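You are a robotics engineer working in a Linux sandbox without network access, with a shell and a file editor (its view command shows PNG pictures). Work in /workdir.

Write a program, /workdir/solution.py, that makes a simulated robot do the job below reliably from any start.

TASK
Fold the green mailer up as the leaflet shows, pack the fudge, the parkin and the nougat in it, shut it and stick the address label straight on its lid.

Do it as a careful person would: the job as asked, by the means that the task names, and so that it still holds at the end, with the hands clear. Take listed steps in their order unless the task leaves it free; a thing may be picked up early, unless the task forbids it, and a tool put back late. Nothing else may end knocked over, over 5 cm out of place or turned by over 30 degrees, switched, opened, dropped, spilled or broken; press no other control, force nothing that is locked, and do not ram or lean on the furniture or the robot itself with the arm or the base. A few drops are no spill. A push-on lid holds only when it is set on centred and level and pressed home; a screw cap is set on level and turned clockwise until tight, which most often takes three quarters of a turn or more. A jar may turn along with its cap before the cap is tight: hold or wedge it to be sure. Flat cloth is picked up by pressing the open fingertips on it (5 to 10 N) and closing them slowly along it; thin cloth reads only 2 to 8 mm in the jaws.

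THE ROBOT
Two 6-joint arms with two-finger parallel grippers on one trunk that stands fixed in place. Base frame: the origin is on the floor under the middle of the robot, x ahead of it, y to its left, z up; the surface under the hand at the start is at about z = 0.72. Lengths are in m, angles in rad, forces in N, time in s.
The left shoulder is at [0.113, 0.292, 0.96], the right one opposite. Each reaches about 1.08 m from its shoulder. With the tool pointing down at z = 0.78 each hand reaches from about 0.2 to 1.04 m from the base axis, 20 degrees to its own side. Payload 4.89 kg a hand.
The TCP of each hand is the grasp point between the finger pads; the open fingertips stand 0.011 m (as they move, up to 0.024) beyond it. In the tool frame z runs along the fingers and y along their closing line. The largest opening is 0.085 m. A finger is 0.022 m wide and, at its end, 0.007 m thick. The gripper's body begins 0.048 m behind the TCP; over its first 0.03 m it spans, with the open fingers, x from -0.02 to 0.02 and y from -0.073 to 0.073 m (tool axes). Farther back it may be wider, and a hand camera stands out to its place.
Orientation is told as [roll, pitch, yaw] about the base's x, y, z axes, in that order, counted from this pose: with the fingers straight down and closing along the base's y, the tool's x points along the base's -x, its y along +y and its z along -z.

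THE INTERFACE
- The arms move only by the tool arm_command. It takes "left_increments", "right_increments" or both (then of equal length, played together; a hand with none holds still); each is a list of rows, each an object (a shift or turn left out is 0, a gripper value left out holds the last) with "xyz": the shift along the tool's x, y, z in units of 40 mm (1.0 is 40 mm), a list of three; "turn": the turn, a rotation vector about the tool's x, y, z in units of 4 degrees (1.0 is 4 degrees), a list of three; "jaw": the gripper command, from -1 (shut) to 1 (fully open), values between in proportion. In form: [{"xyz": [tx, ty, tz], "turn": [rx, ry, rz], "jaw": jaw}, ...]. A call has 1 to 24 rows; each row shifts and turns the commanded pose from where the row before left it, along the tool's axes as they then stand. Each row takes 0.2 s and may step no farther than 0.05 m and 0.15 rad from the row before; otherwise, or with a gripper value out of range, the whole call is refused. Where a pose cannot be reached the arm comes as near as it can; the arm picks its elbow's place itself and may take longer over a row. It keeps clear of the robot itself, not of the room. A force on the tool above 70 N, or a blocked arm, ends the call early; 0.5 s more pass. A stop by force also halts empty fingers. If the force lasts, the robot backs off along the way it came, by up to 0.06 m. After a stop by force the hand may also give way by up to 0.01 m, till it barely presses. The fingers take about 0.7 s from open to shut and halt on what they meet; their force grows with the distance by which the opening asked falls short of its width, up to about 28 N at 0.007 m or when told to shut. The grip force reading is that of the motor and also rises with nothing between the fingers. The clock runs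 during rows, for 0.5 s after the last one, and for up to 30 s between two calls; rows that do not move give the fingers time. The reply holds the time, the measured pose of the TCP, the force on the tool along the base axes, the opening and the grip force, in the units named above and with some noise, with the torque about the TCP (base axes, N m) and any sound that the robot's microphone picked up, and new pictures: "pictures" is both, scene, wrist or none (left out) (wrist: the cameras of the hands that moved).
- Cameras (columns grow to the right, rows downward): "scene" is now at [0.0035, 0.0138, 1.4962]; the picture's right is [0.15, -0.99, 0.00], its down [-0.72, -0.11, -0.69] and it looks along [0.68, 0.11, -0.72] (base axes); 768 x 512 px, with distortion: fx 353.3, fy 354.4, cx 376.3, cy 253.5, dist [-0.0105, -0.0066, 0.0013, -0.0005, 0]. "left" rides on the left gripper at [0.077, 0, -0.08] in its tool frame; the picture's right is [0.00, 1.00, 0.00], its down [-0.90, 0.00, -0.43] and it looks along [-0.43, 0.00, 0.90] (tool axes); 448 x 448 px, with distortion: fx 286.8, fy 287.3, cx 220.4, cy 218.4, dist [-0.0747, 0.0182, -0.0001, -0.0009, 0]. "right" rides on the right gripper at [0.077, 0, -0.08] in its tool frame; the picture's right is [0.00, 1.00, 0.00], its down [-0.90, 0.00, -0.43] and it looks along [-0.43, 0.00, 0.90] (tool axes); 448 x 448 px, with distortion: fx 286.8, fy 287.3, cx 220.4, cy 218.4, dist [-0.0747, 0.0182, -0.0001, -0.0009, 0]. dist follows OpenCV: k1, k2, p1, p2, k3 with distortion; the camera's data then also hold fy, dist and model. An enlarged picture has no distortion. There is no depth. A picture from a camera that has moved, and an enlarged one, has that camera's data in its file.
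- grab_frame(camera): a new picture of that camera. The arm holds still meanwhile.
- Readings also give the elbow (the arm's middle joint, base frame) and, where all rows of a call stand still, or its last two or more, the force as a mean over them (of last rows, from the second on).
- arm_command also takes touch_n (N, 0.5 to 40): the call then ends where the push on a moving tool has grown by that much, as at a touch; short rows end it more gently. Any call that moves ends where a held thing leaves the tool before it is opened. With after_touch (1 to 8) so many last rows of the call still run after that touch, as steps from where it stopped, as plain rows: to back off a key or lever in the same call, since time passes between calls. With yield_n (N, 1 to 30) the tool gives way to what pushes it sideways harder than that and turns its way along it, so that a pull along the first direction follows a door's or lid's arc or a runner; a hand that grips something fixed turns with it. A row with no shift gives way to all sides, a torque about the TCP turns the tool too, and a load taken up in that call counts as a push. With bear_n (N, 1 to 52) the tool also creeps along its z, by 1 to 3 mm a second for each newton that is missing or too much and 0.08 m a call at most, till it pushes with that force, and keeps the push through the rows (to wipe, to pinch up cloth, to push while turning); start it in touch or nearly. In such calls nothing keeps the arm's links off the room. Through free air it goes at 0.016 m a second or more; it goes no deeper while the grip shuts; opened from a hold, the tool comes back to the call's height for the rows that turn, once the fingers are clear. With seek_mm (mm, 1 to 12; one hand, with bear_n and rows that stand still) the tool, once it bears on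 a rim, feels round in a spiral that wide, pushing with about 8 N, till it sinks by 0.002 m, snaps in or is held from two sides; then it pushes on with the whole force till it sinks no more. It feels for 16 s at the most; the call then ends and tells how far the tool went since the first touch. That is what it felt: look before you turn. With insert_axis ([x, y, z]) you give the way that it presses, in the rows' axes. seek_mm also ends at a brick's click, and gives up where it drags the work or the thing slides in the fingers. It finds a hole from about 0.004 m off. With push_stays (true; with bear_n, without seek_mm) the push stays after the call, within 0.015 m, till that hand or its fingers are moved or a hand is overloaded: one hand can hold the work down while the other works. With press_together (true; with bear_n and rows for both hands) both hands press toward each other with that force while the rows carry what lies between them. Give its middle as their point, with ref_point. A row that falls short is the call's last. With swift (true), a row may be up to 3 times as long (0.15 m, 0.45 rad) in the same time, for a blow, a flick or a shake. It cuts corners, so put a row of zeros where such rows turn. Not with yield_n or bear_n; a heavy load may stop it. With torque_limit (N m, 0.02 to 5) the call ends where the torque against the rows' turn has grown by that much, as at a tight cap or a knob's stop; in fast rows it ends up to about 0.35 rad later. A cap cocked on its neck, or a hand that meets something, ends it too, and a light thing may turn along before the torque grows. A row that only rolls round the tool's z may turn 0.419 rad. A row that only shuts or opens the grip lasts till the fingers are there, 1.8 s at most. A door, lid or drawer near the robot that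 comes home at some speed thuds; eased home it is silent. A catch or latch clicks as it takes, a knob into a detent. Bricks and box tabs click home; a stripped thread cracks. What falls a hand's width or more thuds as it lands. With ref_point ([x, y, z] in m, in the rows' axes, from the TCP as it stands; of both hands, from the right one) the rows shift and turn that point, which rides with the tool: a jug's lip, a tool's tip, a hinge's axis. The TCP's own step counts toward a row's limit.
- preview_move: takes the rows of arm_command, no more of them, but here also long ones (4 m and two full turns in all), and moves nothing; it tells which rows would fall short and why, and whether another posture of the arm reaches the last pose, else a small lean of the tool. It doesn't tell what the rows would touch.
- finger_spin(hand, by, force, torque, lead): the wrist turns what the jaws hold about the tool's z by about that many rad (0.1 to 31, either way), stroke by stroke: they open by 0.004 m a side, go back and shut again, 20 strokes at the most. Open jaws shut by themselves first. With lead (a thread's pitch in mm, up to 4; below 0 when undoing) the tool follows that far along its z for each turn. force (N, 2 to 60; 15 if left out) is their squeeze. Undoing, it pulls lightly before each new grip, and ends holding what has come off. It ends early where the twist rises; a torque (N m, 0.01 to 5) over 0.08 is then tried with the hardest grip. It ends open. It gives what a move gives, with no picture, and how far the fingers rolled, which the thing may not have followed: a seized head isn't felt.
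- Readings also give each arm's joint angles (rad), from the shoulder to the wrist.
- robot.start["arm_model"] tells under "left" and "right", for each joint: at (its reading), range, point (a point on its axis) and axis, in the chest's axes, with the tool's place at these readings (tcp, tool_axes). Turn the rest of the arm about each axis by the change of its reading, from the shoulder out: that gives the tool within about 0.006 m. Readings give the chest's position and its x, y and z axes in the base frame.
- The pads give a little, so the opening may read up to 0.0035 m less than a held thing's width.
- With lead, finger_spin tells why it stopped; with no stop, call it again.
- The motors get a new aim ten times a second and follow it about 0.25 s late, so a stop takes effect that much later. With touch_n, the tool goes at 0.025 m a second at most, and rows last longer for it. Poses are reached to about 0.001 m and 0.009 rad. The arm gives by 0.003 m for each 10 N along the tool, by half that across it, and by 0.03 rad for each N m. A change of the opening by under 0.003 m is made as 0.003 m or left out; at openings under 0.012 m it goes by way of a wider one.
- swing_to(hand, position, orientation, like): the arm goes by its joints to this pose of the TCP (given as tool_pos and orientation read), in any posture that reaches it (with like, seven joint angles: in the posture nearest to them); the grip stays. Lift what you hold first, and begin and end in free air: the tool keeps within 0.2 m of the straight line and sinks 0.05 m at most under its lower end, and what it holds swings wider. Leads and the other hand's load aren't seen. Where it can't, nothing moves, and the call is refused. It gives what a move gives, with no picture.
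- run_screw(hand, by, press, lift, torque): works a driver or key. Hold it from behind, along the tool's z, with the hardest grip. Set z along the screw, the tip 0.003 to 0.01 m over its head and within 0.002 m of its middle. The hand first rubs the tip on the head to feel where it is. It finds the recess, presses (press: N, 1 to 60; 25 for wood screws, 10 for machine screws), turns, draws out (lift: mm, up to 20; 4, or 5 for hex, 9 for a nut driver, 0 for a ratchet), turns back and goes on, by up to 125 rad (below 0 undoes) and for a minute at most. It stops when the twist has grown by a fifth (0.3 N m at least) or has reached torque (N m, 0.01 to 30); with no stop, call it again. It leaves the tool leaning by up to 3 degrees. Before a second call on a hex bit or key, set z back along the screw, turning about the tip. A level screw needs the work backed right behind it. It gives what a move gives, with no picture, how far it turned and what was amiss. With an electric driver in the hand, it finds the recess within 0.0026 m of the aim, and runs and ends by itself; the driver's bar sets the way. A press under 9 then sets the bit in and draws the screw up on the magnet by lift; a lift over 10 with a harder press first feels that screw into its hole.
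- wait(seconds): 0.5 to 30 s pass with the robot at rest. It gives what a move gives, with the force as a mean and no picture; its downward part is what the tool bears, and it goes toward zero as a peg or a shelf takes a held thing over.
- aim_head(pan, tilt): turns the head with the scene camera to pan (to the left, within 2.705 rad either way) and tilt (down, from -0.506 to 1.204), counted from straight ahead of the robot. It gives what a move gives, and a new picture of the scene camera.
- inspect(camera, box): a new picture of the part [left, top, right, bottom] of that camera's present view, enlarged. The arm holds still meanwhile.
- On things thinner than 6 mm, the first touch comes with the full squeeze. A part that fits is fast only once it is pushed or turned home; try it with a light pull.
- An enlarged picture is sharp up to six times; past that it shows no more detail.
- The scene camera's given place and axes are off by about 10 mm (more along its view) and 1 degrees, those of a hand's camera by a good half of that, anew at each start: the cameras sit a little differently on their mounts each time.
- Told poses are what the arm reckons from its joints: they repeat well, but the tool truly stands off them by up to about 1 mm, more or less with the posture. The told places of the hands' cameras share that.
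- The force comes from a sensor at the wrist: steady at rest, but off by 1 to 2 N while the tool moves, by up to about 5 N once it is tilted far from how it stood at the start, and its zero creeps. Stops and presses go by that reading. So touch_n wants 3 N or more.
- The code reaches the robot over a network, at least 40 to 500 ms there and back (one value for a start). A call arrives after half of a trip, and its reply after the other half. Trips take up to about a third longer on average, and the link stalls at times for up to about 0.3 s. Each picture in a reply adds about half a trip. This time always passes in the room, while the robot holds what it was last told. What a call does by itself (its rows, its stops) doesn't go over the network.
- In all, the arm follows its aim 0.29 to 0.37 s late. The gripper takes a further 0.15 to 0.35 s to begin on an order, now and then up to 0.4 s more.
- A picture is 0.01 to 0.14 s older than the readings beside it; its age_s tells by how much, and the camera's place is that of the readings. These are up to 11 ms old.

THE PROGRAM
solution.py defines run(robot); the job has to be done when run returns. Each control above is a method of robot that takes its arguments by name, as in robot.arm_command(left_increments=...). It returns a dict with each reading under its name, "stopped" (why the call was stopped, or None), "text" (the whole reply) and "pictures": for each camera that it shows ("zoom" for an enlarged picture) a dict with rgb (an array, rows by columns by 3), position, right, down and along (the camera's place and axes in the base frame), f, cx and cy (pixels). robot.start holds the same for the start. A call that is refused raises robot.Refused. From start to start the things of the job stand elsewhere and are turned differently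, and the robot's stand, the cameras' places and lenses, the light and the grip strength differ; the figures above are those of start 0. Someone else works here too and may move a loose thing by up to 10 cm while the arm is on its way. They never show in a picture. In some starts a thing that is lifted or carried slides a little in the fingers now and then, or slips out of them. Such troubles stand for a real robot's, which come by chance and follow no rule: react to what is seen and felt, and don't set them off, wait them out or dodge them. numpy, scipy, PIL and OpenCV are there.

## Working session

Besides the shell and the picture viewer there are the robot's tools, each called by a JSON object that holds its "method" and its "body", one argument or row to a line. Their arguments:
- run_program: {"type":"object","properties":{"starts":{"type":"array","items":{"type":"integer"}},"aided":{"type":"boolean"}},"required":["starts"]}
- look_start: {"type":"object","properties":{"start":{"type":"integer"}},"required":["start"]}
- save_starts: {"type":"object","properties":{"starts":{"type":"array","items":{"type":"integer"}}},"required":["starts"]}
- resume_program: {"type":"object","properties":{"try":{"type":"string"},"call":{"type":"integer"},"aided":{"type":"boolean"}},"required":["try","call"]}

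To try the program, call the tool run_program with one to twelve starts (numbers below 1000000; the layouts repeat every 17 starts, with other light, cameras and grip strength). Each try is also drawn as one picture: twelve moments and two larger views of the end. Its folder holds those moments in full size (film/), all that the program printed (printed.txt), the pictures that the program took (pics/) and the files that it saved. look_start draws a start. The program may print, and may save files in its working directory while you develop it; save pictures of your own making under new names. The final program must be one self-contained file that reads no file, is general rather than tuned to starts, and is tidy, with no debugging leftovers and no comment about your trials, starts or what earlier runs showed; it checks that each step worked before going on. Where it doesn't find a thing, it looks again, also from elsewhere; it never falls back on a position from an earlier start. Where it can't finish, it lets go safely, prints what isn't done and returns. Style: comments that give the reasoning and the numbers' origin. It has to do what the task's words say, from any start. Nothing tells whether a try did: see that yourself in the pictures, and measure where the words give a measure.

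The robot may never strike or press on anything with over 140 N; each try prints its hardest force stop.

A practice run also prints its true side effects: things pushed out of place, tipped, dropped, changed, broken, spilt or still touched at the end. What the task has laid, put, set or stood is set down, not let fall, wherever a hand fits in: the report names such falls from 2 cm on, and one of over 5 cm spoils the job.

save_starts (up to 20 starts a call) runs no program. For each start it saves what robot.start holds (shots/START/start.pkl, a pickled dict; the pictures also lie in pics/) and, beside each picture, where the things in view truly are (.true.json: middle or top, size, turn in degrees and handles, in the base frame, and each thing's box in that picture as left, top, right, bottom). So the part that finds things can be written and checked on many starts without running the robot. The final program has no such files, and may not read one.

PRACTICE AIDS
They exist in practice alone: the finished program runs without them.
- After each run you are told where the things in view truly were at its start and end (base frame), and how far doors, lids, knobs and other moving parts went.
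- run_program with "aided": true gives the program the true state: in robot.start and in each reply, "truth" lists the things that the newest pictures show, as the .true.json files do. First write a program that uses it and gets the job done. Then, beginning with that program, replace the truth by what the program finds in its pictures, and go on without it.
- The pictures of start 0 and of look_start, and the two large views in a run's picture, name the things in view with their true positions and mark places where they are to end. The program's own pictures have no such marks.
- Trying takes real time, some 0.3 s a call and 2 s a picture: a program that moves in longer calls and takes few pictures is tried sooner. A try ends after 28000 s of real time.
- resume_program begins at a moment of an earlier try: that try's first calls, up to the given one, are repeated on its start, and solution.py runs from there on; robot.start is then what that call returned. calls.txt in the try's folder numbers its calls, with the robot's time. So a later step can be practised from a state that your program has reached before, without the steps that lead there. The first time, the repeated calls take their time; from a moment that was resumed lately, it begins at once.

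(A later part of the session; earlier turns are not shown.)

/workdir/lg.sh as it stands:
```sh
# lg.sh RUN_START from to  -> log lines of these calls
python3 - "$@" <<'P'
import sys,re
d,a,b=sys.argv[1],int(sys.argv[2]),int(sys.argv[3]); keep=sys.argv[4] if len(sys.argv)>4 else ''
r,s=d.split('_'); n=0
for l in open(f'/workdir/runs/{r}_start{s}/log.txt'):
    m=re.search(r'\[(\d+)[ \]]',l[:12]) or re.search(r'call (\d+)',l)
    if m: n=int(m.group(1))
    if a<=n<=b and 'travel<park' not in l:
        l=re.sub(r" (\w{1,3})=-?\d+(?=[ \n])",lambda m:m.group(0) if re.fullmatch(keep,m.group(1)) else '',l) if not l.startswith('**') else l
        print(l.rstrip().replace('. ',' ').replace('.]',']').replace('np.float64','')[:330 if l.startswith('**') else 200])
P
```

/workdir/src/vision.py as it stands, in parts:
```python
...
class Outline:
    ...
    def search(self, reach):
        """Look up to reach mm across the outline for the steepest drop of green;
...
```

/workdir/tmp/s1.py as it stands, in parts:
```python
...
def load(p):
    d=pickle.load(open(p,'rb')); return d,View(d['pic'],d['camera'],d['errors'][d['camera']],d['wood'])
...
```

```bash
cd /workdir; grep -n '=====' runs/052_start28/log.txt | tail -3; grep -n '=====' runs/052_start31/log.txt | tail -3;  sh lg.sh 052_28 192 233 'l.w|lwt|l.e|fw|bw'
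```

```text
131:===== 6 the right side (call 147, 348s)
183:===== 7 the left side (call 196, 450s)
237:===== FAILED l(self.fold_side, hand), lambda: hand in self.locked, 'a side wall does not lock')
135:===== 6 the right side (call 153, 351s)
186:===== 7 the left side (call 201, 451s)
232:===== FAILED l(self.fold_side, hand), lambda: hand in self.locked, 'a side wall does not lock')
[192 443s] insist<fold_side<work |r [ 70.8 -19.5 51.3] e=[-0.3 0.5 -0.6] F=[ 1 0.3 -0.2] o=79.2 fw=88 lbe=86 lfe=85 box=[-3 1 1],0.3,0
[193 444s] insist<let_up<fold_side |l [-101.5 -1.3 91.6] e=[-0.1 0.1 -0.2] F=[-0.4 -0.6 -1.4] o=51.3 fw=88 lbe=86 lfe=85 box=[-3 1 1],0.3,0
** [195] see: (np.float32(0.7), (('[480.8   3.9 720 ] -90.5', 'true-found [1.2 1.1 1 ] 0.5 tilt 0'), {'f': 90, 'b': 90, 'l': -3, 'lfe': 87, 'lbe': 86, 'rfe': 90, 'rbe': 90, 'ro': 90, 'rt': 82, 'ri': 98}, ''))
===== 7 the left side (call 196, 450s)
[197 453s] travel<onto_mailer<pin |r [ 45.5 -2.2 100.9] e=[ 0.4 -0.2 0.9] F=[0.7 0.3 0.6] o=0.0 bw=87 fw=88 box=[-1 1 1],0.5,0
** [198] check: ('[480.4   4.1 720 ] -90.6', 'true-found [1.6 0.9 1 ] 0.6 tilt 0')
[199 458s] come_down<onto_mailer<pin |r [45.5 -1.4 12.8] e=[0.3 0.1 0.2] F=[0.9 0.3 0.8] o=0.0 bw=87 fw=88 lfe=85 box=[-1 2 1],0.6,0
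[200 460s] feel<press<pin STOP |r [45.5 -1.6 4.2] e=[ 0.3 -0.1 -0 ] F=[0.8 0.6 1 ] o=0.0 bw=87 fw=88 lfe=85 box=[-1 2 1],0.6,0
[201 461s] press<pin<pin_base |r [45.4 -1.6 3.5] e=[ 0.1 -0.1 11.8] F=[ 3.4 -7.2 30.4] o=0.0 bw=88 fw=88 lfe=85 box=[-1 2 1],0.6,0
[202 462s] hold_down<press<pin |r [45.4 -1.6 3.5] e=[ 0.1 -0.1 11.8] F=[ 3.2 -6.8 30.2] o=0.0 bw=88 fw=88 lfe=85 box=[-1 2 1],0.6,0
** [203] check: ('[480.5   4.3 720 ] -90.7', 'true-found [1.5 0.7 1 ] 0.7 tilt 0')
[204 467s] travel<pry<take_up |l [-278.4 -18.9 25.7] e=[ 0.5 -0.2 0.7] F=[-0.4 -0.2 -0.7] o=56.0 bw=88 fw=88 box=[-1 2 1],0.7,0
[205 470s] feel<pry<take_up STOP |l [-278.4 -18.8 0.2] e=[ 0.5 -0.2 -0 ] F=[-0.5 -0.1 -0.7] o=56.0 bw=88 fw=88 box=[-1 2 1],0.7,0
[206 472s] pry<take_up<fold_side |l [-278.3 -18.6 0.2] e=[ 0.6 0 -0.1] F=[-0.7 -0.2 -0.9] o=56.0 bw=88 fw=88 box=[-1 3 1],0.7,0
[207 475s] feel<pry<take_up STOP |l [-269.1 -18.4 1.1] e=[0 0.3 0.8] F=[-1.8 0.4 -1.3] o=56.0 bw=88 fw=88 box=[-1 3 1],0.7,0
[208 476s] pry<take_up<fold_side |l [-268.7 -18.4 0.7] e=[-2.5 0.2 0.4] F=[-10.3 0.7 -0.8] o=56.0 bw=88 fw=88 box=[-1 3 1],0.7,0
[209 478s] pry<take_up<fold_side |l [-265.7 -17 13.5] e=[-1.1 0.1 1.3] F=[-5.6 1.6 -0.6] o=56.0 bw=88 fw=88 liw=7 low=2 lwt=7 box=[-1 3 1],0.7,0
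[210 480s] pry<take_up<fold_side |l [-265.9 -19.5 11.4] e=[-1.4 0.2 0.1] F=[-5.2 0.4 -0.2] o=56.0 bw=88 fw=88 liw=8 lwt=8 box=[-1 3 1],0.7,0
** [210] pry: 11.383113482435038
[211 482s] take_up<fold_side<work |l [-259.9 -21 9.3] e=[-0.5 -1 0.1] F=[-4.4 -1.6 -0.4] o=56.0 bw=88 fw=88 liw=8 low=4 lwt=8 box=[-1 3 1],0.7,0
[212 487s] fold_side<work<side_wall |l [-120.6 -19.8 137.8] e=[-0.6 0.1 0 ] F=[-0.9 -0.8 -0.9] o=56.0 bw=88 fw=88 liw=7 lwt=8 box=[-2 3 1],0.7,0
[213 490s] fold_side<work<side_wall |l [-58.3 -20.3 111.1] e=[ 0 -0.3 0.6] F=[-2.5 -0.7 0.1] o=56.0 bw=88 fw=88 lfe=90 liw=14 lwt=46 box=[-2 3 1],0.7,0
[214 494s] fold_side<work<side_wall |l [-88 -19.8 99 ] e=[ 0.5 0.1 -0.2] F=[-0.4 -0.3 0.5] o=84.4 fw=88 lfe=90 liw=11 low=90 lwt=59 box=[-2 3 1],0.7,0
[215 496s] fold_side<work<side_wall |l [-72.7 -19.8 69.4] e=[-0.2 0.2 0.2] F=[-0.6 -0.7 -0.4] o=84.4 lbe=90 lfe=90 liw=10 low=90 lwt=71 box=[-2 3 1],0.7,0
[216 498s] insist<fold_side<work |l [-70.8 -19.5 52.3] e=[0.4 0.5 0.1] F=[-0.1 -0 0 ] o=80.0 lbe=90 lfe=90 liw=10 low=90 lwt=86 box=[-2 3 1],0.7,0
[217 499s] insist<fold_side<work |l [-72.8 -19.7 39 ] e=[-0.1 0.3 0.6] F=[-0.7 -0.1 0.3] o=71.9 lbe=90 lfe=90 liw=12 low=90 lwt=99 box=[-2 3 1],0.7,0
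   [218]> stopped in row 3 (left hand): the held thing left the tool; the commanded pose is now the measured one
[218 501s] insist<fold_side<work STOP |l [-76.7 -20 29.6] e=[0 0 0] F=[-0.4 0.5 -0.7] o=59.7 lbe=90 lfe=90 liw=27 low=90 lwt=100 box=[-2 3 1],0.7,0
[219 502s] insist<fold_side<work |l [-76.8 -19.7 29.6] e=[-0.2 0.3 0.9] F=[-1 0.1 0.7] o=59.7 lbe=90 lfe=90 liw=27 low=90 lwt=100 box=[-2 3 1],0.7,0
[220 504s] insist<fold_side<work |l [-83 -19.6 23.3] e=[-0.7 0.4 0.9] F=[-2.3 -1.6 2.3] o=46.4 lbe=90 lfe=90 liw=43 low=90 lwt=100 box=[-2 3 1],0.7,0
[221 506s] insist<fold_side<work |l [-90.9 -19.6 16.9] e=[-1.5 0.4 1.3] F=[-7.8 -3.6 4.9] o=30.7 lbe=90 lfe=90 liw=60 low=90 lwt=100 box=[-2 3 1],0.7,0
[222 508s] insist<fold_side<work |l [-92.9 -19.4 16.2] e=[1.5 0.6 3.3] F=[ 0.7 -0.3 9.6] o=26.7 lbe=90 lfe=90 liw=70 low=90 lwt=93 box=[-2 3 1],0.7,0
[223 509s] insist<push_tabs<fold_side |l [-96.9 -19.5 16.7] e=[2.1 0.4 3.1] F=[ 4.4 -0.7 6.8] o=18.8 lbe=90 lfe=90 liw=94 low=89 lwt=77 box=[-2 3 1],0.7,0
[224 511s] insist<fold_side<work |l [-95.7 -19.3 13 ] e=[-1 0.7 0.4] F=[-4.6 -0.6 1.9] o=21.2 lbe=90 lfe=90 liw=107 low=90 lwt=69 box=[-2 3 1],0.7,0
[225 513s] insist<fold_side<work |l [-90.5 -19.8 14.6] e=[-1.2 0.1 -1.1] F=[-7.1 -1.2 -2.3] o=32.5 lbe=90 lfe=90 liw=86 low=90 lwt=73 box=[-2 3 1],0.7,0
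   [226]> stops so far: 1, the hardest at 70 N
   [226]> stopped in row 1 (right hand): the force on the tool passed its limit at 70 N (the readings are from after the stop); the commanded pose is now the measured one
[226 514s] insist<fold_side<work STOP |l [-84.8 -19.8 19.3] e=[0 0 0] F=[ 0.1 -0.4 -0.5] o=46.4 lbe=89 lfe=89 liw=74 low=88 lwt=74 box=[-1 3 1],0.7,0
   [227]> stops so far: 1, the hardest at 70 N
[227 516s] insist<fold_side<work |l [-76.9 -20.3 29.3] e=[-0.2 -0.3 0.5] F=[-0.3 -0.9 -1 ] o=60.3 lbe=89 lfe=89 liw=65 low=86 lwt=67 box=[-1 3 1],0.7,0
   [228]> stops so far: 1, the hardest at 70 N
[228 518s] insist<fold_side<work |l [-72.7 -20.3 37.9] e=[ 0.2 -0.2 -0.4] F=[ 0 -1.2 -1.5] o=71.6 lbe=89 lfe=89 liw=60 low=82 lwt=62 box=[1 3 1],0.7,0
   [229]> stops so far: 1, the hardest at 70 N
[229 519s] insist<fold_side<work |l [-71.6 -20.3 51.9] e=[-0.3 -0.2 -0.3] F=[-2 -0.5 -3.2] o=80.0 lbe=88 lfe=88 liw=56 low=77 lwt=57 box=[1 3 4],0.7,2
   [230]> stops so far: 1, the hardest at 70 N
[230 520s] insist<let_up<fold_side |r [45.2 -0.9 37 ] e=[ 0.4 0.5 11.7] F=[0.9 0 0 ] o=0.0 fw=88 lbe=87 lfe=87 liw=56 low=63 lwt=57 box=[12 4 4],1.7,1
   [231]> stops so far: 1, the hardest at 70 N
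```

```bash
cd /workdir; for s in 17 19 20 21 22 23 27 28 29 30 31 33; do echo "== $s"; python3 - $s <<'P'
import sys,re
s=sys.argv[1]; L=open(f'runs/052_start{s}/log.txt').read().split('\n')
for side,h in (('right side','r'),('left side','l')):
    i=[k for k,l in enumerate(L) if l.startswith('=====') and side in l]
    if not i: continue
    out=[];on=False
    for l in L[i[0]+1:]:
        if l.startswith('====='): break
        if 'click' in l: out.append('CLICK'*l.count('click'))
        m=re.match(r'\[(\d+) .*?\] (\S+).*\|'+h+r' \[(.*?)\] e=\[(.*?)\] F=\[(.*?)\] o=(\S+)',l)
        if m and m.group(2).startswith(('insist<fold_side','insist<push')):
            g=lambda k:(re.search(' '+h+k+r'=(-?\d+)',l) or [0,'-'])[1]
            o=float(m.group(6)); F=[float(x) for x in m.group(5).split()]; z=float(m.group(3).split()[2])
            if o<62: out.append(f"{'*' if 'push' in m.group(2) else ''}{g('wt')}/{g('iw')}:o{o:.0f}z{z:.0f}f{F[2]:.0f}")
    print(h,' '.join(out[:14]))
P
done
```

```text
== 17
r 91/38:o59z29f2 93/53:o44z23f1 94/67:o32z16f2 86/80:o24z15f5 *71/109:o9z15f6 *73/107:o9z15f29 CLICKCLICK *82/99:o9z13f36 *84/97:o9z10f36 *84/96:o9z10f0 *84/96:o20z10f0 84/96:o20z13f-0 84/96:o31z16f0 84/96:o45z23f-0
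l 100/27:o60z30f2 100/28:o60z30f2 100/44:o45z23f2 99/60:o30z17f2 91/74:o25z16f8 *69/109:o11z17f10 CLICKCLICK *81/100:o10z15f30 *82/98:o10z11f31 *82/98:o10z11f-0 *82/97:o20z12f-0 82/97:o21z13f-1 83/97:o32z16f-1 83/97:o46z23f0
== 19
r 88/45:o58z28f2 90/56:o46z23f1 90/70:o31z15f1 84/83:o24z14f6 *71/109:o9z14f2 *72/108:o9z14f29 CLICKCLICK *80/100:o9z13f37 *83/97:o9z10f38 *84/97:o9z10f4 *83/97:o20z10f0 83/97:o20z12f-0 83/97:o31z16f0 83/97:o46z23f-0
== 20
r 92/38:o60z29f2 94/54:o46z23f2 95/68:o32z16f2 84/84:o22z16f8 *71/109:o9z15f6 *72/108:o9z15f30 CLICKCLICK *81/99:o9z14f36 *84/96:o9z11f38 *84/96:o9z11f1 *84/95:o20z12f0 84/95:o20z12f0 84/95:o31z16f0 84/95:o46z23f0
l 100/27:o59z29f-1 100/27:o59z30f2 100/44:o44z24f4 100/60:o30z18f5 91/74:o25z16f10 *71/109:o9z17f9 CLICKCLICK *80/100:o9z14f31 *81/99:o9z12f32 *81/99:o9z12f-0 *81/98:o20z12f-0 81/98:o21z12f-1 82/98:o32z15f-2 82/98:o47z22f-2
== 21
r 93/36:o60z30f3 95/50:o47z23f2 97/64:o32z16f2 85/82:o24z15f8 *71/109:o9z15f6 *72/108:o9z15f32 *74/106:o9z14f41 CLICKCLICK *80/100:o9z14f47 *82/98:o9z14f53 *83/97:o9z13f1 *83/96:o20z14f0 83/96:o20z13f1 83/96:o31z15f0
l 100/27:o60z30f3 100/27:o60z30f2 99/44:o46z23f4 100/60:o30z18f8 91/74:o25z17f13 *71/109:o9z17f11 *73/108:o9z17f38 CLICKCLICK *80/100:o10z16f46 *83/97:o10z14f49 *84/96:o9z14f1 *84/96:o20z15f0 84/95:o21z13f2 84/95:o32z15f-1
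== 22
r 89/42:o61z29f1 91/54:o46z23f2 92/68:o32z16f2 82/86:o22z14f5 *70/110:o9z13f0 *70/110:o9z13f27 *71/109:o9z13f36 *75/105:o9z12f42 CLICKCLICK *80/100:o9z10f46 *82/98:o9z10f1 *82/98:o20z10f0 82/98:o20z12f0 82/98:o31z15f-1
== 23
r 88/43:o60z29f0 90/55:o46z23f0 91/70:o32z15f2 85/82:o23z15f5 *70/110:o9z14f2 *71/109:o9z14f27 CLICKCLICK *80/100:o9z12f34 *83/97:o9z9f35 *83/97:o9z9f-0 *83/97:o20z9f-2 83/97:o20z12f-1 83/97:o31z15f-1 83/97:o46z22f-2
l 100/28:o59z30f-0 100/28:o59z29f3 100/43:o46z24f5 100/59:o32z17f6 90/75:o25z17f12 *72/108:o9z16f9 CLICKCLICK *81/100:o9z12f24 *81/99:o9z12f36 *81/99:o9z12f3 *81/98:o20z12f2 81/98:o20z12f1 81/98:o32z15f0 82/98:o46z22f-1
== 27
r 90/38:o60z29f2 92/52:o46z23f2 93/67:o32z16f1 86/80:o24z15f5 *71/110:o9z14f3 CLICKCLICK *80/100:o9z12f26 *81/99:o9z9f28 *81/99:o9z9f1 *81/98:o20z9f0 81/98:o20z13f-1 81/98:o31z15f0 81/98:o46z22f-0 81/98:o60z29f-1
l 100/26:o60z30f2 100/28:o60z29f2 100/43:o47z23f2 100/59:o31z17f4 92/72:o26z15f7 *72/108:o10z16f7 CLICKCLICK *81/100:o10z12f22 *81/100:o10z8f22 *81/100:o9z8f0 *81/98:o20z8f0 81/98:o21z13f-1 81/98:o31z15f-1 81/98:o46z22f-2
== 28
r 86/44:o60z29f2 87/58:o45z22f1 89/71:o31z16f2 83/85:o23z14f6 *71/109:o9z14f4 *72/108:o9z14f27 CLICKCLICK *80/100:o9z11f30 *82/98:o9z8f31 *83/98:o9z8f1 *82/97:o20z8f0 82/97:o20z12f0 82/97:o31z16f0 82/97:o46z22f-0
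l 100/27:o60z30f-1 100/27:o60z30f1 100/43:o46z23f2 100/60:o31z17f5 93/70:o27z16f10 *77/94:o19z17f7 69/107:o21z13f2 73/86:o32z15f-2 74/74:o46z19f-0 67/65:o60z29f-1
== 29
r 91/39:o61z30f2 93/54:o46z23f2 94/67:o32z16f2 84/83:o23z15f6 *70/110:o9z15f6 CLICKCLICK *80/100:o9z13f26 *82/99:o9z9f26 *82/99:o9z9f1 *82/98:o20z10f1 82/98:o20z12f0 82/98:o31z16f0 82/98:o46z23f1 82/98:o60z29f1
l 100/27:o60z30f2 100/27:o60z30f1 100/42:o46z24f4 100/59:o30z18f8 93/72:o26z17f13 *70/110:o9z17f11 CLICKCLICK *81/100:o9z13f26 *81/99:o9z9f25 *81/99:o9z9f0 *81/98:o20z10f1 81/98:o20z13f-1 81/98:o32z16f-2 82/98:o46z23f-1
== 30
r 89/41:o60z29f1 91/55:o46z23f1 92/69:o29z16f2 84/83:o23z15f8 *71/109:o9z15f7 *72/108:o9z14f29 CLICKCLICK *80/100:o9z13f38 *83/97:o9z11f40 *84/97:o9z11f1 *83/96:o20z11f0 83/96:o20z12f-0 83/96:o31z16f0 83/96:o46z23f0
l 100/27:o60z30f4 100/28:o60z29f3 100/43:o47z24f2 100/55:o37z17f2 99/59:o32z16f3 92/72:o26z16f11 *72/109:o9z16f12 CLICKCLICK *81/99:o10z15f31 *82/98:o10z11f31 *83/98:o10z11f1 *83/97:o20z12f1 83/97:o21z12f0 83/96:o32z15f-0
== 31
r 84/47:o60z29f1 85/61:o44z23f1 86/75:o30z16f2 84/83:o23z14f5 *70/110:o9z14f3 CLICKCLICK *80/100:o9z12f22 *81/99:o9z8f23 *81/99:o9z8f-0 *81/99:o20z8f0 81/99:o20z12f-0 81/99:o32z15f-0 81/99:o46z23f0 81/99:o60z30f-0
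l 100/26:o60z30f2 100/28:o60z29f2 100/44:o45z23f-0 100/60:o29z18f7 93/70:o26z18f13 *81/88:o21z17f10 83/84:o24z13f2 85/75:o32z15f-1 80/64:o47z22f-3 73/58:o60z30f0
== 33
r 85/49:o60z29f2 86/62:o46z22f2 87/75:o30z16f2 82/87:o22z14f8 *70/110:o9z14f2 *70/110:o9z14f28 *71/109:o9z14f38 *73/107:o9z14f45 *78/103:o9z12f48 *79/101:o9z12f1 *78/101:o20z12f0 *78/101:o20z13f0 *78/102:o9z13f0 *78/102:o9z13f25
l 100/28:o59z30f4 99/42:o46z25f0 100/43:o46z23f2 100/60:o30z18f5 92/72:o26z17f14 *72/109:o9z16f10 *72/108:o9z16f34 *78/102:o9z16f44 CLICKCLICK *81/99:o9z14f47 *84/97:o9z10f48 *85/96:o9z10f2 *85/95:o20z11f1 85/95:o21z12f-2
```

```bash
cd /workdir; for s in 20 23 27 29 30 33; do echo "== $s"; python3 - $s <<'P'
import sys,re
s=sys.argv[1]; L=open(f'runs/052_start{s}/log.txt').read().split('\n')
i=[k for k,l in enumerate(L) if l.startswith('=====') and 'shutting' in l]
out=[]
for l in L[i[0]+1:]:
    if l.startswith('====='): break
    if l.startswith('   [') : out.append('{'+l[9:50]+'}')
    m=re.match(r'\[(\d+) .*?\] (\S+).*\|r \[(.*?)\] e=\[(.*?)\] F=\[(.*?)\] o=(\S+)',l)
    if m and 'shut_lid' in m.group(2):
        g=lambda k:(re.search(' '+k+r'=(-?\d+)',l) or [0,'-'])[1]
        o=float(m.group(6)); F=[float(x) for x in m.group(5).split()]
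        out.append(f"{m.group(1)}:b{g('bw')}l{g('l')}t{g('tf')}:o{o:.0f}f{F[1]:.0f},{F[2]:.0f}")
    if 'see_lid:' in l: out.append(l[-150:]); break
print(' '.join(out[:40]))
P
done
```

```text
== 20
364:b-l-t47:o49f1,2 365:b-l9t101:o50f-1,10 366:b-l2t52:o64f2,5 367:b-l10t64:o60f3,4 368:b-l18t78:o55f1,5 369:b-l29t92:o50f-1,5 370:b-l39t104:o45f-2,3 371:b-l48t104:o45f-3,2 372:b-l56t104:o45f-4,1 373:b-l58t106:o46f0,9 374:b-l68t104:o45f-1,-0 375:b-l68t104:o56f-1,-1 376:b-l70t104:o56f0,1 377:b-l73t102:o56f0,3 378:b-l76t101:o50f-1,4 379:b-l79t99:o0f-0,3 380:b-l82t96:o0f-0,3 381:b-l90t90:o0f-1,2 383:b-l90t90:o0f-0,-0 0, 'rt': 82, 'ri': 98, 'lo': 90, 'lt': 82, 'li': 98, 'lw': 97, 'rw': 97, 't': 90}, 'bw=91 fw=89 lbe=90 lfe=90 liw=98 llw=96 low=90 lwt=82 l=90 tf=90')
== 23
341:b-l-t48:o47f0,0 342:b-l10t109:o48f-2,9 343:b-l2t56:o64f1,-0 344:b-l8t67:o61f2,0 345:b-l16t82:o55f1,2 346:b-l27t96:o49f0,2 347:b-l37t107:o44f-1,4 348:b-l46t108:o44f0,2 349:b-l55t109:o45f-1,3 350:b-l61t109:o45f-2,3 351:b-l67t108:o45f-1,2 352:b-l67t104:o56f2,3 353:b-l69t103:o56f2,0 354:b-l73t102:o56f2,1 355:b-l76t100:o50f0,1 356:b-l79t99:o0f0,-1 357:b-l82t97:o0f1,1 358:b-l90t89:o0f1,1 360:b-l90t89:o0f1,-1 0, 'rt': 82, 'ri': 98, 'lo': 90, 'lt': 82, 'li': 98, 'lw': 99, 'rw': 97, 't': 90}, 'bw=91 fw=89 lbe=90 lfe=90 liw=98 llw=98 low=90 lwt=82 l=90 tf=89')
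== 27
438:b-l9t48:o69f1,2 439:b-l10t48:o69f1,2 440:b-l14t56:o61f1,3 441:b-l21t72:o56f0,4 442:b-l30t89:o50f0,3 443:b-l40t102:o45f-2,3 444:b-l50t101:o45f-3,2 445:b-l58t101:o45f-3,1 446:b-l63t99:o45f-4,3 447:b-l69t95:o45f-5,2 448:b-l71t81:o56f-1,-0 449:b-l70t60:o57f0,1 450:b-l74t58:o56f1,2 451:b-l77t58:o50f-0,2 452:b-l78t58:o0f0,2 453:b-l82t58:o0f2,1 454:b-l87t46:o0f2,11 456:b-l57t47:o0f1,-0 0, 'rt': 82, 'ri': 98, 'lo': 90, 'lt': 82, 'li': 98, 'lw': 97, 'rw': 99, 't': 42}, 'bw=91 fw=91 lbe=90 lfe=90 liw=93 llw=97 low=90 lwt=86 l=56 tf=47')
== 29
364:b-l-t47:o50f1,1 365:b-l9t98:o51f0,8 366:b-l2t51:o64f2,0 367:b-l10t63:o60f3,2 368:b-l18t78:o55f2,3 369:b-l28t93:o49f-0,4 370:b-l38t105:o44f-2,4 371:b-l48t105:o44f-2,4 372:b-l56t106:o44f-3,4 373:b-l58t106:o46f1,12 374:b-l68t105:o44f-3,3 375:b-l68t104:o56f-0,1 376:b-l69t104:o57f1,2 377:b-l72t102:o56f0,2 378:b-l76t101:o50f0,3 379:b-l78t99:o0f1,0 380:b-l82t97:o0f1,1 381:b-l90t90:o0f2,3 383:b-l90t90:o0f0,1 0, 'rt': 82, 'ri': 98, 'lo': 90, 'lt': 82, 'li': 98, 'lw': 93, 'rw': 97, 't': 90}, 'bw=91 fw=89 lbe=90 lfe=90 liw=98 llw=95 low=90 lwt=82 l=90 tf=90')
== 30
362:b-l-t48:o52f-2,-0 363:b-l8t96:o53f-3,4 364:b-l2t51:o64f-4,-0 365:b-l10t63:o60f-2,0 366:b-l18t77:o55f-1,2 367:b-l29t92:o50f-2,4 368:b-l38t104:o45f-3,4 369:b-l48t104:o45f-2,4 370:b-l56t103:o45f-3,4 371:b-l58t105:o48f-0,15 372:b-l58t106:o56f9,30 373:b-l60t97:o60f7,22 374:b-l62t95:o60f8,26 375:b-l59t98:o63f5,12 376:b-l59t104:o57f-5,11 377:b-l73t98:o33f-8,4 { stopped in row 2 (right hand): the held } 378:b-l76t98:o33f-4,2 379:b-l76t100:o33f-7,2 { stopped in row 3 (right hand): the held } 380:b-l80t98:o33f-4,1 { stopped in row 2 (right hand): the held } 381:b-l82t97:o33f-4,2 382:b-l82t98:o33f-8,4 384:b-l71t101:o33f-1,-0 , 'rt': 82, 'ri': 98, 'lo': 90, 'lt': 82, 'li': 98, 'lw': 97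, 'rw': 97, 't': 84}, 'bw=88 fw=90 lbe=90 lfe=90 liw=96 llw=96 low=90 lwt=83 l=71 tf=101')
== 33
382:b-l-t47:o70f-2,-2 383:b-l-t48:o70f-2,-2 384:b-l4t50:o64f-2,-1 385:b-l10t64:o60f-0,-1 386:b-l18t79:o56f-1,2 387:b-l29t94:o50f-1,3 388:b-l38t106:o45f-1,3 389:b-l47t107:o46f-1,3 390:b-l55t107:o46f-2,2 391:b-l61t108:o46f-2,2 392:b-l68t106:o46f-4,2 393:b-l68t103:o57f0,2 394:b-l70t103:o56f1,1 395:b-l73t102:o57f0,1 396:b-l76t100:o50f-1,1 397:b-l79t98:o0f-1,-0 398:b-l82t96:o0f-0,1 399:b-l91t89:o0f-1,0 401:b-l91t89:o0f-0,-1 0, 'rt': 82, 'ri': 98, 'lo': 90, 'lt': 82, 'li': 98, 'lw': 97, 'rw': 99, 't': 78}, 'bw=91 fw=89 lbe=90 lfe=90 liw=94 llw=97 low=90 lwt=85 l=91 tf=89')
```

```bash
cd /workdir; for s in 20 23 29 30 33; do echo "== $s"; awk '/===== 15/{p=1} p' runs/052_start$s/log.txt | grep 'peel_label\|find_label\|>' | grep -v 'travel<\|stops so far' | sed -E 's/ [a-z]{1,3}=-?[0-9]+( |$)/ /g; s/ [a-z]{1,3}=-?[0-9]+( |$)/ /g; s/box=.*//' | cut -c1-170 | head -n 9; done; sed -n '/^def find_label/,/^class/p' src/things.py
```

```text
== 20
** [392] find_label: ('scene', ('[ 625.5 -343.8  795. ] -126.7', 'true-found [-0.5  1.8  0. ] -0.3 tilt 0'))
** [394] find_label: ('right', ('[ 622.7 -342.6  795. ] -126.3', 'true-found [2.3 0.6 0. ] -0.7 tilt 0'))
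[395 803s] peel_label<stick_label |r [379.4 119.8 105.7] e=[ 0.7 1.4 -0.2] F=[-1.6 -1.4 -2.3] o=50.4 riw=95 
[396 805s] come_down<peel_label<stick_label |r [394.5 148.7 84.6] e=[-0.1 0.3 -0.1] F=[-1.7 -1.8 -2.3] o=50.4 riw=95 
[397 806s] jaws<peel_label<stick_label |r [396. 151.9 83.8] e=[0. 0.9 0.8] F=[-0.7 -0.3 0.2] o=0.3 riw=95 
[398 808s] insist<peel_label<stick_label |r [395.3 150.9 97.7] e=[-0.7 -0. 0.8] F=[-1.4 -1.7 -2.8] o=0.3 riw=95 
[399 810s] insist<peel_label<stick_label |r [395.7 150.3 163.4] e=[-0.3 -0.6 0.5] F=[-1.1 -1.2 -2.6] o=0.3 row=90 
** [399] peel_label: 180
** [441] find_label: ('scene', ('[483.3  42.3 795. ] -98.3', 'true-found [ 0.7 -0.3 -1. ] -0.7 tilt 2'))
== 23
** [369] find_label: ('scene', ('[ 631.8 -259.8  795. ] -118.3', 'true-found [-0.8 -0.2  0. ] -0.7 tilt 0'))
** [371] find_label: ('right', ('[ 630.5 -258.5  795. ] -118.3', 'true-found [ 0.5 -1.5  0. ] -0.7 tilt 0'))
[372 943s] peel_label<stick_label |r [322.5 141.4 106.5] e=[ 0.2 -0. 0.5] F=[1.7 2.1 1.4] o=50.4 llw=98 riw=97 
[373 946s] come_down<peel_label<stick_label |r [331.1 174.1 84.6] e=[-0.2 -0.1 -0.2] F=[1. 0.6 0.9] o=50.4 lwt=82 rwt=82 
[374 948s] jaws<peel_label<stick_label |r [332. 177. 83.1] e=[-0.1 0.1 0.1] F=[1.6 1.8 2.7] o=0.4 lwt=82 rwt=82 
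[375 949s] insist<peel_label<stick_label |r [333.1 179. 90.1] e=[ 0.9 2.3 -6.5] F=[ 1.2 7. -14.4] o=0.4 lwt=82 rwt=82 
[376 950s] insist<peel_label<stick_label |r [332.1 174.3 83.8] e=[ 0.1 -2.6 0.9] F=[ 2.3 -6.7 2.4] o=0.4 lwt=82 rwt=82 
[377 953s] jaws<peel_label<stick_label |r [331.7 171.2 85.7] e=[ 0.4 -2.8 0.9] F=[1.2 1.6 1.4] o=50.8 lwt=82 rwt=82 
[378 955s] peel_label<stick_label |r [319.1 129.3 113.7] e=[ 0.4 0.1 -0.2] F=[1.5 1.7 1. ] o=50.8 llw=98 riw=97 
== 29
** [392] find_label: ('scene', ('[ 698.2 -413.4  795. ] -61.7', 'true-found [-1.2 -2.6  0. ] 0.7 tilt 0'))
** [394] find_label: ('right', ('[ 696.6 -415.1  795. ] -61.2', 'true-found [ 0.4 -0.9  0. ] 0.2 tilt 0'))
[395 802s] peel_label<stick_label |r [491.5 172.2 105.9] e=[ 1.1 -0.6 -0.1] F=[ 1. -0.3 0.9] o=50.4 
[396 804s] come_down<peel_label<stick_label |r [474.7 203.1 85.5] e=[0.6 0.5 0.7] F=[ 1.2 -0.5 0.8] o=50.4 
[397 806s] jaws<peel_label<stick_label |r [472.7 205.6 83.7] e=[0.1 0.5 0.7] F=[-0.2 -0.7 1.4] o=0.5 
[398 807s] insist<peel_label<stick_label |r [471.5 206.7 91.1] e=[-1.3 1.7 -5.5] F=[ -1.3 2. -12.3] o=0.5 
[399 808s] insist<peel_label<stick_label |r [474.7 202.6 84. ] e=[ 2.1 -2.5 1.2] F=[ 3.7 -10.2 2. ] o=0.5 
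[400 811s] jaws<peel_label<stick_label |r [476.5 199.9 85.5] e=[ 2.5 -2.7 0.9] F=[ 0.7 -0.2 0.4] o=50.4 
[401 812s] peel_label<stick_label |r [496.7 161.6 114.4] e=[ 0.3 -0.1 0.5] F=[ 0.8 -0.2 1.1] o=50.4 
== 30
** [417] find_label: ('scene', ('[ 859.  -233.8  795. ] -118.7', 'true-found [3.  1.8 0. ] 0.7 tilt 0'))
** [419] find_label: ('right', ('[ 859.5 -231.3  795. ] -118.8', 'true-found [ 2.5 -0.7  0. ] 0.8 tilt 0'))
[420 900s] peel_label<stick_label |r [263.1 267.1 107.4] e=[-0.5 1.2 1.4] F=[ 1.2 -3. 5.5] o=50.4 llw=96 riw=97 
[421 902s] come_down<peel_label<stick_label |r [283.1 294.1 84.9] e=[0.5 0.1 0.2] F=[ 1.5 -3.3 4.9] o=50.4 riw=97 
[422 904s] jaws<peel_label<stick_label |r [284.9 296.6 84.2] e=[0.6 0.2 1.1] F=[ 2.5 -1.1 7.4] o=0.4 riw=97 
[423 905s] insist<peel_label<stick_label |r [286. 297. 88.7] e=[ 1.8 0.9 -7.8] F=[ 1.3 0.2 -9.4] o=0.8 riw=97 
[424 906s] insist<peel_label<stick_label |r [284.1 293.6 85.1] e=[-0.1 -2.8 2.2] F=[ 1. -13.6 7.1] o=0.4 riw=97 
[425 909s] jaws<peel_label<stick_label |r [283.1 291. 86.6] e=[ 0.6 -3.1 1.9] F=[ 0.9 -2.8 4.4] o=50.0 riw=97 
[426 910s] peel_label<stick_label |r [256.8 255.8 113.8] e=[ 0.3 0.5 -0. ] F=[ 1.2 -3.2 4.3] o=50.0 llw=96 riw=97 
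== 33
** [410] find_label: ('scene', ('[ 591.9 -242.1  795. ] -123.3', 'true-found [-3.9  0.1  0. ] 0.3 tilt 0'))
** [412] find_label: ('right', ('[ 586.  -243.3  795. ] -123.1', 'true-found [2.  1.3 0. ] 0.1 tilt 0'))
[413 824s] peel_label<stick_label |r [334.1 143.8 106.3] e=[0.3 1. 0.4] F=[ 0.4 -1.5 0.7] o=50.4 llw=97 riw=98 
[414 826s] come_down<peel_label<stick_label |r [342.3 176.9 85. ] e=[0.1 1.2 0.3] F=[ 0.7 -2.1 0.5] o=50.4 llw=97 riw=98 
[415 828s] jaws<peel_label<stick_label |r [343. 179.8 83.3] e=[0.1 1.3 0.4] F=[ 0. -1. 1.2] o=0.4 llw=97 riw=98 
[416 829s] insist<peel_label<stick_label |r [342.5 179.1 97.3] e=[-0.4 0.5 0.3] F=[ 0.2 -1.9 0.7] o=0.4 llw=97 riw=98 
[417 831s] insist<peel_label<stick_label |r [342.5 179.4 163.2] e=[-0.4 0.8 0.1] F=[-0.3 -1.7 0.3] o=0.4 llw=97 riw=98 
** [417] peel_label: 180
** [459] find_label: ('scene', ('[480.5 108.5 795. ] -108.3', 'true-found [-0.5  0.5 -1. ] -0.7 tilt 2'))
def find_label(view, z=FEEDER_TOP):
    """The label is the white patch of its size with a blue band 36 mm from its middle."""
    band = np.array([(x, 36, 0) for x in range(-42, 43, 2)])

    def blueness(frame):
        return view.sample(view.blue - view.red, view.project(frame.to_world(band))).mean()
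    for misfit, frame in sorted(fit_blocks(view, label_mask(view), block(*LABEL, 0), z), key=lambda fit: fit[0]):
        other, label = sorted((Frame(frame.origin, wrap(frame.yaw + half)) for half in (0, 180)), key=blueness)
        if misfit < 2.5 and blueness(label) > blueness(other) + 0.25:
            return label
    return None


def sweet_points(sweet, name):
    """Points all over a sweet's underside."""
    return sweet.to_world(list(product(*[np.linspace(-size / 2, size / 2, 7) for size in SWEETS[name]], [0])))


class Room:
```

```bash
cd /workdir; ls -d runs/04[0-7]*; for r in 041 042 043 044 045; do for d in runs/${r}_*; do echo "== $d"; tail -n 16 $d/log.txt | cut -c1-190 | grep -v '^   \[' | head -n 16; done; done 2>/dev/null | head -n 90
```

```text
runs/040_start16
runs/041_start16
runs/042_start0
runs/043_start16
runs/044_start16
runs/045_start0
runs/046_start0
runs/047_start0
== runs/041_start16
[9 21s] up |r tip=[ -0.2 -23.2 12.4] e=[-0.2 -0.3 -0.5] F=[ 1. -4.1 -0.6] o=0.4 box=[-268. -239. -74.],-15.0,0
[10 22s] up |r tip=[ -0.2 -19.9 13.8] e=[-0.2 -0.6 -0.6] F=[ 1.6 -4.5 -0.7] o=0.4 box=[-268. -239. -74.],-15.0,0
[11 24s] up |r tip=[ -0.2 -16.3 15. ] e=[-0.2 -0.8 -0. ] F=[ 0.3 -5.9 -0.4] o=0.4 box=[-268. -239. -74.],-15.0,0
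[12 26s] up |r tip=[ -0.3 -16.5 16.5] e=[-0.3 -1.1 -2.5] F=[ 0.3 -3.4 -4.1] o=0.4 box=[-268. -239. -74.],-15.0,0
[13 27s] up |r tip=[ -0.3 -16.4 19.6] e=[-0.3 -1. -3.4] F=[-0.1 -2.8 -7.8] o=0.4 box=[-268. -239. -74.],-15.0,0
[14 28s] up |r tip=[ -0.2 -15.6 23.7] e=[-0.1 -0.3 -3.2] F=[ 0.6 -2.1 -9.7] o=0.8 box=[-268. -239. -74.],-15.0,0
       ([0.589, -0.242, 0.81], -123.0, 0, [0.794, 0.826]) ([0.619, -0.262, 0.757], -123.0, 0, [0.72, 0.795])
[20 37s] corner |r tip=[ 36. -25.3 13.2] e=[0.1 0.7 2.6] F=[ 0.7 -1.6 0.6] o=0.4 box=[-268. -239. -74.],-15.0,0
[21 39s] corner |r tip=[ 36.2 -22.2 15.8] e=[0.3 0.7 2.8] F=[ 0.2 -1.1 0.6] o=0.4 box=[-268. -239. -74.],-15.0,0
[22 41s] corner |r tip=[ 36.3 -18.3 17.5] e=[0.3 0.8 3. ] F=[ 0.8 -0.5 0.2] o=0.4 box=[-268. -239. -74.],-15.0,0
[23 43s] corner |r tip=[ 35.4 -14.4 17.8] e=[-0.7 0.9 2.8] F=[ 0.7 -0.5 -0.1] o=0.4 box=[-268. -239. -74.],-15.0,0
[24 44s] corner |r tip=[ 35.5 -14.6 21.7] e=[-0.5 0.7 2.7] F=[ 0.7 -0. -0.5] o=0.4 box=[-268. -239. -74.],-15.0,0
[25 45s] corner |r tip=[ 35.9 -14.4 26. ] e=[-0.1 0.9 3. ] F=[ 0.6 0. -0.1] o=0.4 box=[-268. -239. -74.],-15.0,0
[26 46s] corner |r tip=[ 35.9 -14.6 29.9] e=[-0.1 0.7 2.9] F=[ 0.6 -0.4 -0.4] o=0.4 box=[-268. -239. -74.],-15.0,0
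       ([0.599, -0.24, 0.818], -121.0, 20, [0.795, 0.841]) ([0.619, -0.262, 0.757], -123.0, 0, [0.72, 0.795])
FREE
== runs/042_start0
[3 707s] jaws f=20.3 |r tip=[ 35.9 -27.8 8.2] e=[-0.1 0.1 0.2] F=[-0.2 -1.7 0.3] o=0.5 bw=91 l=90 riw=96 rlw=96 row=90 rwt=84 box=[-145. -427. -74.],-91.0,0
       ([0.808, -0.307, 0.803], -115.0, 0, [0.794, 0.812]) ([0.84, -0.323, 0.757], -115.0, 0, [0.72, 0.795])
[5 709s] lift 2 |r tip=[ 36. -27.7 8.4] e=[-0. 0.3 -1.6] F=[-0.4 -2.3 -2.3] o=0.5 bw=91 l=90 riw=96 row=90 rwt=84
       ([0.808, -0.307, 0.803], -115.0, 0, [0.794, 0.812]) ([0.84, -0.323, 0.757], -115.0, 0, [0.72, 0.795])
[7 711s] lift 5 |r tip=[ 36.1 -27.2 9. ] e=[ 0.1 0.9 -3.8] F=[ -2.3 0.5 -10.8] o=0.7 bw=91 l=90 riw=96 row=90 rwt=84
       ([0.809, -0.307, 0.804], -115.0, 0, [0.794, 0.813]) ([0.84, -0.323, 0.757], -115.0, 0, [0.72, 0.795])
== runs/043_start16
[3 31s] away |r tip=[ 0.2 -40. 47.4] e=[0.6 0.1 1.8] F=[ 0.3 0.2 -0.2] o=30.0 box=[-268. -239. -74.],-15.0,0
       ([0.589, -0.242, 0.795], -123.0, 0, [0.794, 0.796]) ([0.619, -0.262, 0.757], -123.0, 0, [0.72, 0.795])
[5 33s] pre |r tip=[ 36.5 -65.2 31.7] e=[0.6 0.7 2.6] F=[ 0.4 -1.5 1.6] o=50.0 box=[-268. -239. -74.],-15.0,0
       ([0.589, -0.242, 0.795], -123.0, 0, [0.794, 0.796]) ([0.619, -0.262, 0.757], -123.0, 0, [0.72, 0.795])
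[7 34s] in |r tip=[ 36.2 -30.5 11.8] e=[0.3 0.8 2.7] F=[ 0.9 -1.9 1.5] o=50.0 box=[-268. -239. -74.],-15.0,0
       ([0.589, -0.242, 0.795], -123.0, 0, [0.794, 0.796]) ([0.619, -0.262, 0.757], -123.0, 0, [0.72, 0.795])
[9 36s] shut |r tip=[ 36.1 -28.7 10.1] e=[ 0.3 -0.4 2.6] F=[ 1.1 -3.8 1.1] o=0.4 box=[-268. -239. -74.],-15.0,0
       ([0.59, -0.242, 0.804], -123.0, 3, [0.794, 0.814]) ([0.619, -0.262, 0.757], -123.0, 0, [0.72, 0.795])
[11 37s] 33 |r tip=[ 36.4 -28.3 10.4] e=[ 0.6 -0.4 2.3] F=[-0.1 -2.8 1.1] o=0.4 box=[-268. -239. -74.],-15.0,0
       ([0.591, -0.242, 0.805], -123.0, 3, [0.794, 0.815]) ([0.619, -0.262, 0.757], -123.0, 0, [0.72, 0.795])
[13 39s] 37 |r tip=[ 36.3 -27.9 11.5] e=[ 0.5 -0.6 2.5] F=[-0.3 -3.8 0.9] o=0.4 box=[-268. -239. -74.],-15.0,0
       ([0.591, -0.242, 0.806], -123.0, 3, [0.794, 0.817]) ([0.619, -0.262, 0.757], -123.0, 0, [0.72, 0.795])
[15 40s] 41 |r tip=[ 36.4 -27. 12. ] e=[ 0.5 -0.4 2.2] F=[ 1.2 -5.2 1.1] o=0.4 box=[-268. -239. -74.],-15.0,0
       ([0.592, -0.242, 0.806], -123.0, 3, [0.794, 0.818]) ([0.619, -0.262, 0.757], -123.0, 0, [0.72, 0.795])
[17 41s] 45 |r tip=[ 36.1 -26.5 13. ] e=[ 0.2 -0.6 2.4] F=[ 2.7 -3.6 1.1] o=0.4 box=[-268. -239. -74.],-15.0,0
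       ([0.592, -0.242, 0.807], -123.0, 3, [0.794, 0.82]) ([0.619, -0.262, 0.757], -123.0, 0, [0.72, 0.795])
== runs/044_start16
[7 42s] 3 |r tip=[ 35.6 -27.9 7.6] e=[-0.5 0.5 -2.7] F=[-1.2 -0.3 -6.2] o=0.4 box=[-268. -239. -74.],-15.0,0
       ([0.59, -0.242, 0.803], -123.0, 0, [0.794, 0.812]) ([0.619, -0.262, 0.757], -123.0, 0, [0.72, 0.795])
[8 42s] 4 |r tip=[ 35.9 -27.8 8.3] e=[-0.2 0.7 -2.9] F=[-0.8 -1.8 -9.2] o=0.8 box=[-268. -239. -74.],-15.0,0
       ([0.591, -0.242, 0.804], -123.0, 0, [0.794, 0.813]) ([0.619, -0.262, 0.758], -123.0, 0, [0.72, 0.795])
[9 43s] 5 |r tip=[ 35.9 -27.5 8.8] e=[-0.2 0.9 -3.4] F=[ -1.6 -1. -10. ] o=1.1 box=[-268. -239. -74.],-15.0,0
       ([0.591, -0.242, 0.804], -123.0, 0, [0.794, 0.813]) ([0.62, -0.262, 0.758], -123.0, 0, [0.72, 0.795])
[10 44s] 6 |r tip=[ 35.7 -26.8 9.6] e=[-0.4 1.6 -3.6] F=[ -3.3 1.1 -13. ] o=1.5 box=[-268. -239. -74.],-15.0,0
       ([0.591, -0.242, 0.805], -123.0, 0, [0.795, 0.815]) ([0.62, -0.262, 0.758], -123.0, 0, [0.72, 0.796])
[11 45s] 7 |r tip=[ 35.7 -26.4 10.3] e=[-0.4 2. -3.9] F=[ -3.4 1.5 -13.5] o=1.5 box=[-268. -239. -74.],-15.0,0
       ([0.591, -0.242, 0.805], -123.0, 0, [0.795, 0.815]) ([0.62, -0.262, 0.758], -123.0, 0, [0.72, 0.796])
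[12 46s] 8 |r tip=[ 35.5 -26.3 10.6] e=[-0.6 2.1 -4.6] F=[ -2.3 2.2 -13.9] o=2.1 box=[-268. -239. -74.],-15.0,0
       ([0.592, -0.242, 0.805], -123.0, 0, [0.795, 0.816]) ([0.62, -0.262, 0.758], -123.0, 0, [0.72, 0.796])
[13 47s] 10 |r tip=[ 35.3 -26.9 16.8] e=[-0.7 1.4 -0.6] F=[ 1. -1.6 3.8] o=0.4 box=[-268. -239. -74.],-15.0,0
       ([0.591, -0.242, 0.808], -123.0, 10, [0.795, 0.821]) ([0.619, -0.262, 0.757], -123.0, 0, [0.72, 0.795])
[14 48s] 12 |r tip=[ 36.3 -28. 19.5] e=[ 0.2 0.3 -0. ] F=[ 0.8 -1.5 1.1] o=0.4 box=[-268. -239. -74.],-15.0,0
       ([0.59, -0.242, 0.809], -123.0, 13, [0.795, 0.823]) ([0.619, -0.262, 0.757], -123.0, 0, [0.72, 0.795])
== runs/045_start0
[3 707s] jaws f=20.3 |r tip=[ 36.1 -27.6 8.2] e=[0.2 0.4 0.2] F=[ 0.1 -1.3 0.5] o=0.5 bw=91 l=90 riw=96 rlw=96 row=90 rwt=84 box=[-145. -427. -74.],-91.0,0
       ([0.808, -0.307, 0.803], -115.0, 0, [0.794, 0.812]) ([0.84, -0.323, 0.757], -115.0, 0, [0.72, 0.795])
[5 709s] lift 14 |r tip=[ 36.2 -27.7 22.6] e=[0.3 0.3 0.6] F=[-0.2 -2. -0.8] o=0.5 bw=91 l=90 riw=96 row=90 rwt=84
       ([0.808, -0.307, 0.811], -115.0, 15, [0.795, 0.826]) ([0.839, -0.323, 0.757], -116.0, 0, [0.72, 0.795])
[7 711s] lift 25 |r tip=[ 36. -27.4 32.8] e=[ 0.1 0.6 -0.2] F=[ 0.3 -1.3 -1.1] o=0.5 bw=91 l=90 riw=96 row=90 rwt=84
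       ([0.806, -0.307, 0.816], -115.0, 24, [0.795, 0.837]) ([0.839, -0.323, 0.757], -116.0, 0, [0.72, 0.795])
[9 713s] lift 50 |r tip=[ 36.1 -27.5 58.2] e=[0.2 0.5 0.2] F=[-0.1 -1.6 -0.9] o=0.5 bw=91 l=90 riw=96 row=90 rwt=84
       ([0.797, -0.304, 0.831], -110.0, 46, [0.795, 0.867]) ([0.839, -0.323, 0.757], -116.0, 0, [0.72, 0.795])
[11 714s] lift 80 |r tip=[ 36.3 -28.1 88.3] e=[ 0.4 -0.1 0.3] F=[-0.3 -1.2 -1. ] o=0.5 bw=91 l=90 riw=96 row=90 rwt=84
       ([0.796, -0.304, 0.86], -109.0, 45, [0.823, 0.896]) ([0.839, -0.323, 0.757], -116.0, 0, [0.72, 0.795])
[15 721s] over |r tip=[ 54.5 -29.2 163.1] e=[ 0.6 -1.2 -0.9] F=[ 0. -1.7 -0.7] o=0.5 bw=91 fw=89 liw=98 llw=97 low=90 lwt=81 l=90 riw=96 row=90 rwt=84 tf=90
       ([0.47, -0.015, 0.859], -85.0, 45, [0.823, 0.896])
```

```bash
cd /workdir; awk '/===== 15/{p=1} p' runs/052_start23/log.txt | grep 'peel_label\|find_label\|>' | grep -v 'travel<\|stops so far' | sed -E 's/ [a-z]{1,3}=-?[0-9]+( |$)/ /g; s/ [a-z]{1,3}=-?[0-9]+( |$)/ /g; s/box=.*//' | cut -c1-150 | tail -n +10 | grep 'find_label\|jaws\|insist' | head -n 22; python3 - <<'E'
import pickle,glob
for s in (20,23,29):
    ps=sorted(glob.glob(f'/workdir/runs/052_start{s}/snaps/*peel*right*'))
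    d=pickle.load(open(ps[0],'rb'))
    for n,t in d['truth'].items():
        if 'label' in n: print(s,t)
E
```

```text
** [384] find_label: ('scene', ('[ 628.9 -259.3  795. ] -118.2', 'true-found [-0.9  0.3  0. ] 0.2 tilt 0'))
** [386] find_label: ('right', ('[ 627.9 -258.3  795. ] -117.8', 'true-found [ 0.1 -0.7  0. ] -0.2 tilt 0'))
[389 975s] jaws<peel_label<stick_label |r [331.8 174.6 83.5] e=[-0.8 -0.1 0.4] F=[1. 2.2 1.5] o=0.4 lwt=82 rwt=82 
[390 976s] insist<peel_label<stick_label |r [331.9 174.6 96.6] e=[-0.7 -0.1 -0.4] F=[1.8 2.1 1.2] o=0.4 lwt=82 rwt=82 
[391 978s] insist<peel_label<stick_label |r [332. 174.1 162.8] e=[-0.6 -0.6 -0.2] F=[1.7 2.2 1.1] o=0.4 l=90 
** [433] find_label: ('scene', ('[487.3  65.1 795. ] -102.8', 'true-found [-0.3  0.9 -1. ] -0.2 tilt 2'))
20 {'name': 'address label', 'centre': [0.625, -0.342, 0.795], 'size': [0.1, 0.092, 0.0], 'yaw': -127.0, 'tilt': 0, 'foot_top_z': [0.794, 0.796]}
20 {'name': 'label feeder', 'centre': [0.655, -0.364, 0.757], 'size': [0.12, 0.118, 0.075], 'yaw': -127.0, 'tilt': 0, 'foot_top_z': [0.72, 0.795]}
23 {'name': 'address label', 'centre': [0.631, -0.26, 0.795], 'size': [0.1, 0.092, 0.0], 'yaw': -119.0, 'tilt': 0, 'foot_top_z': [0.794, 0.796]}
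23 {'name': 'label feeder', 'centre': [0.664, -0.277, 0.757], 'size': [0.12, 0.118, 0.075], 'yaw': -119.0, 'tilt': 0, 'foot_top_z': [0.72, 0.795]}
29 {'name': 'address label', 'centre': [0.697, -0.416, 0.795], 'size': [0.1, 0.092, 0.0], 'yaw': -61.0, 'tilt': 0, 'foot_top_z': [0.794, 0.796]}
29 {'name': 'label feeder', 'centre': [0.729, -0.398, 0.757], 'size': [0.12, 0.118, 0.075], 'yaw': -61.0, 'tilt': 0, 'foot_top_z': [0.72, 0.795]}
```

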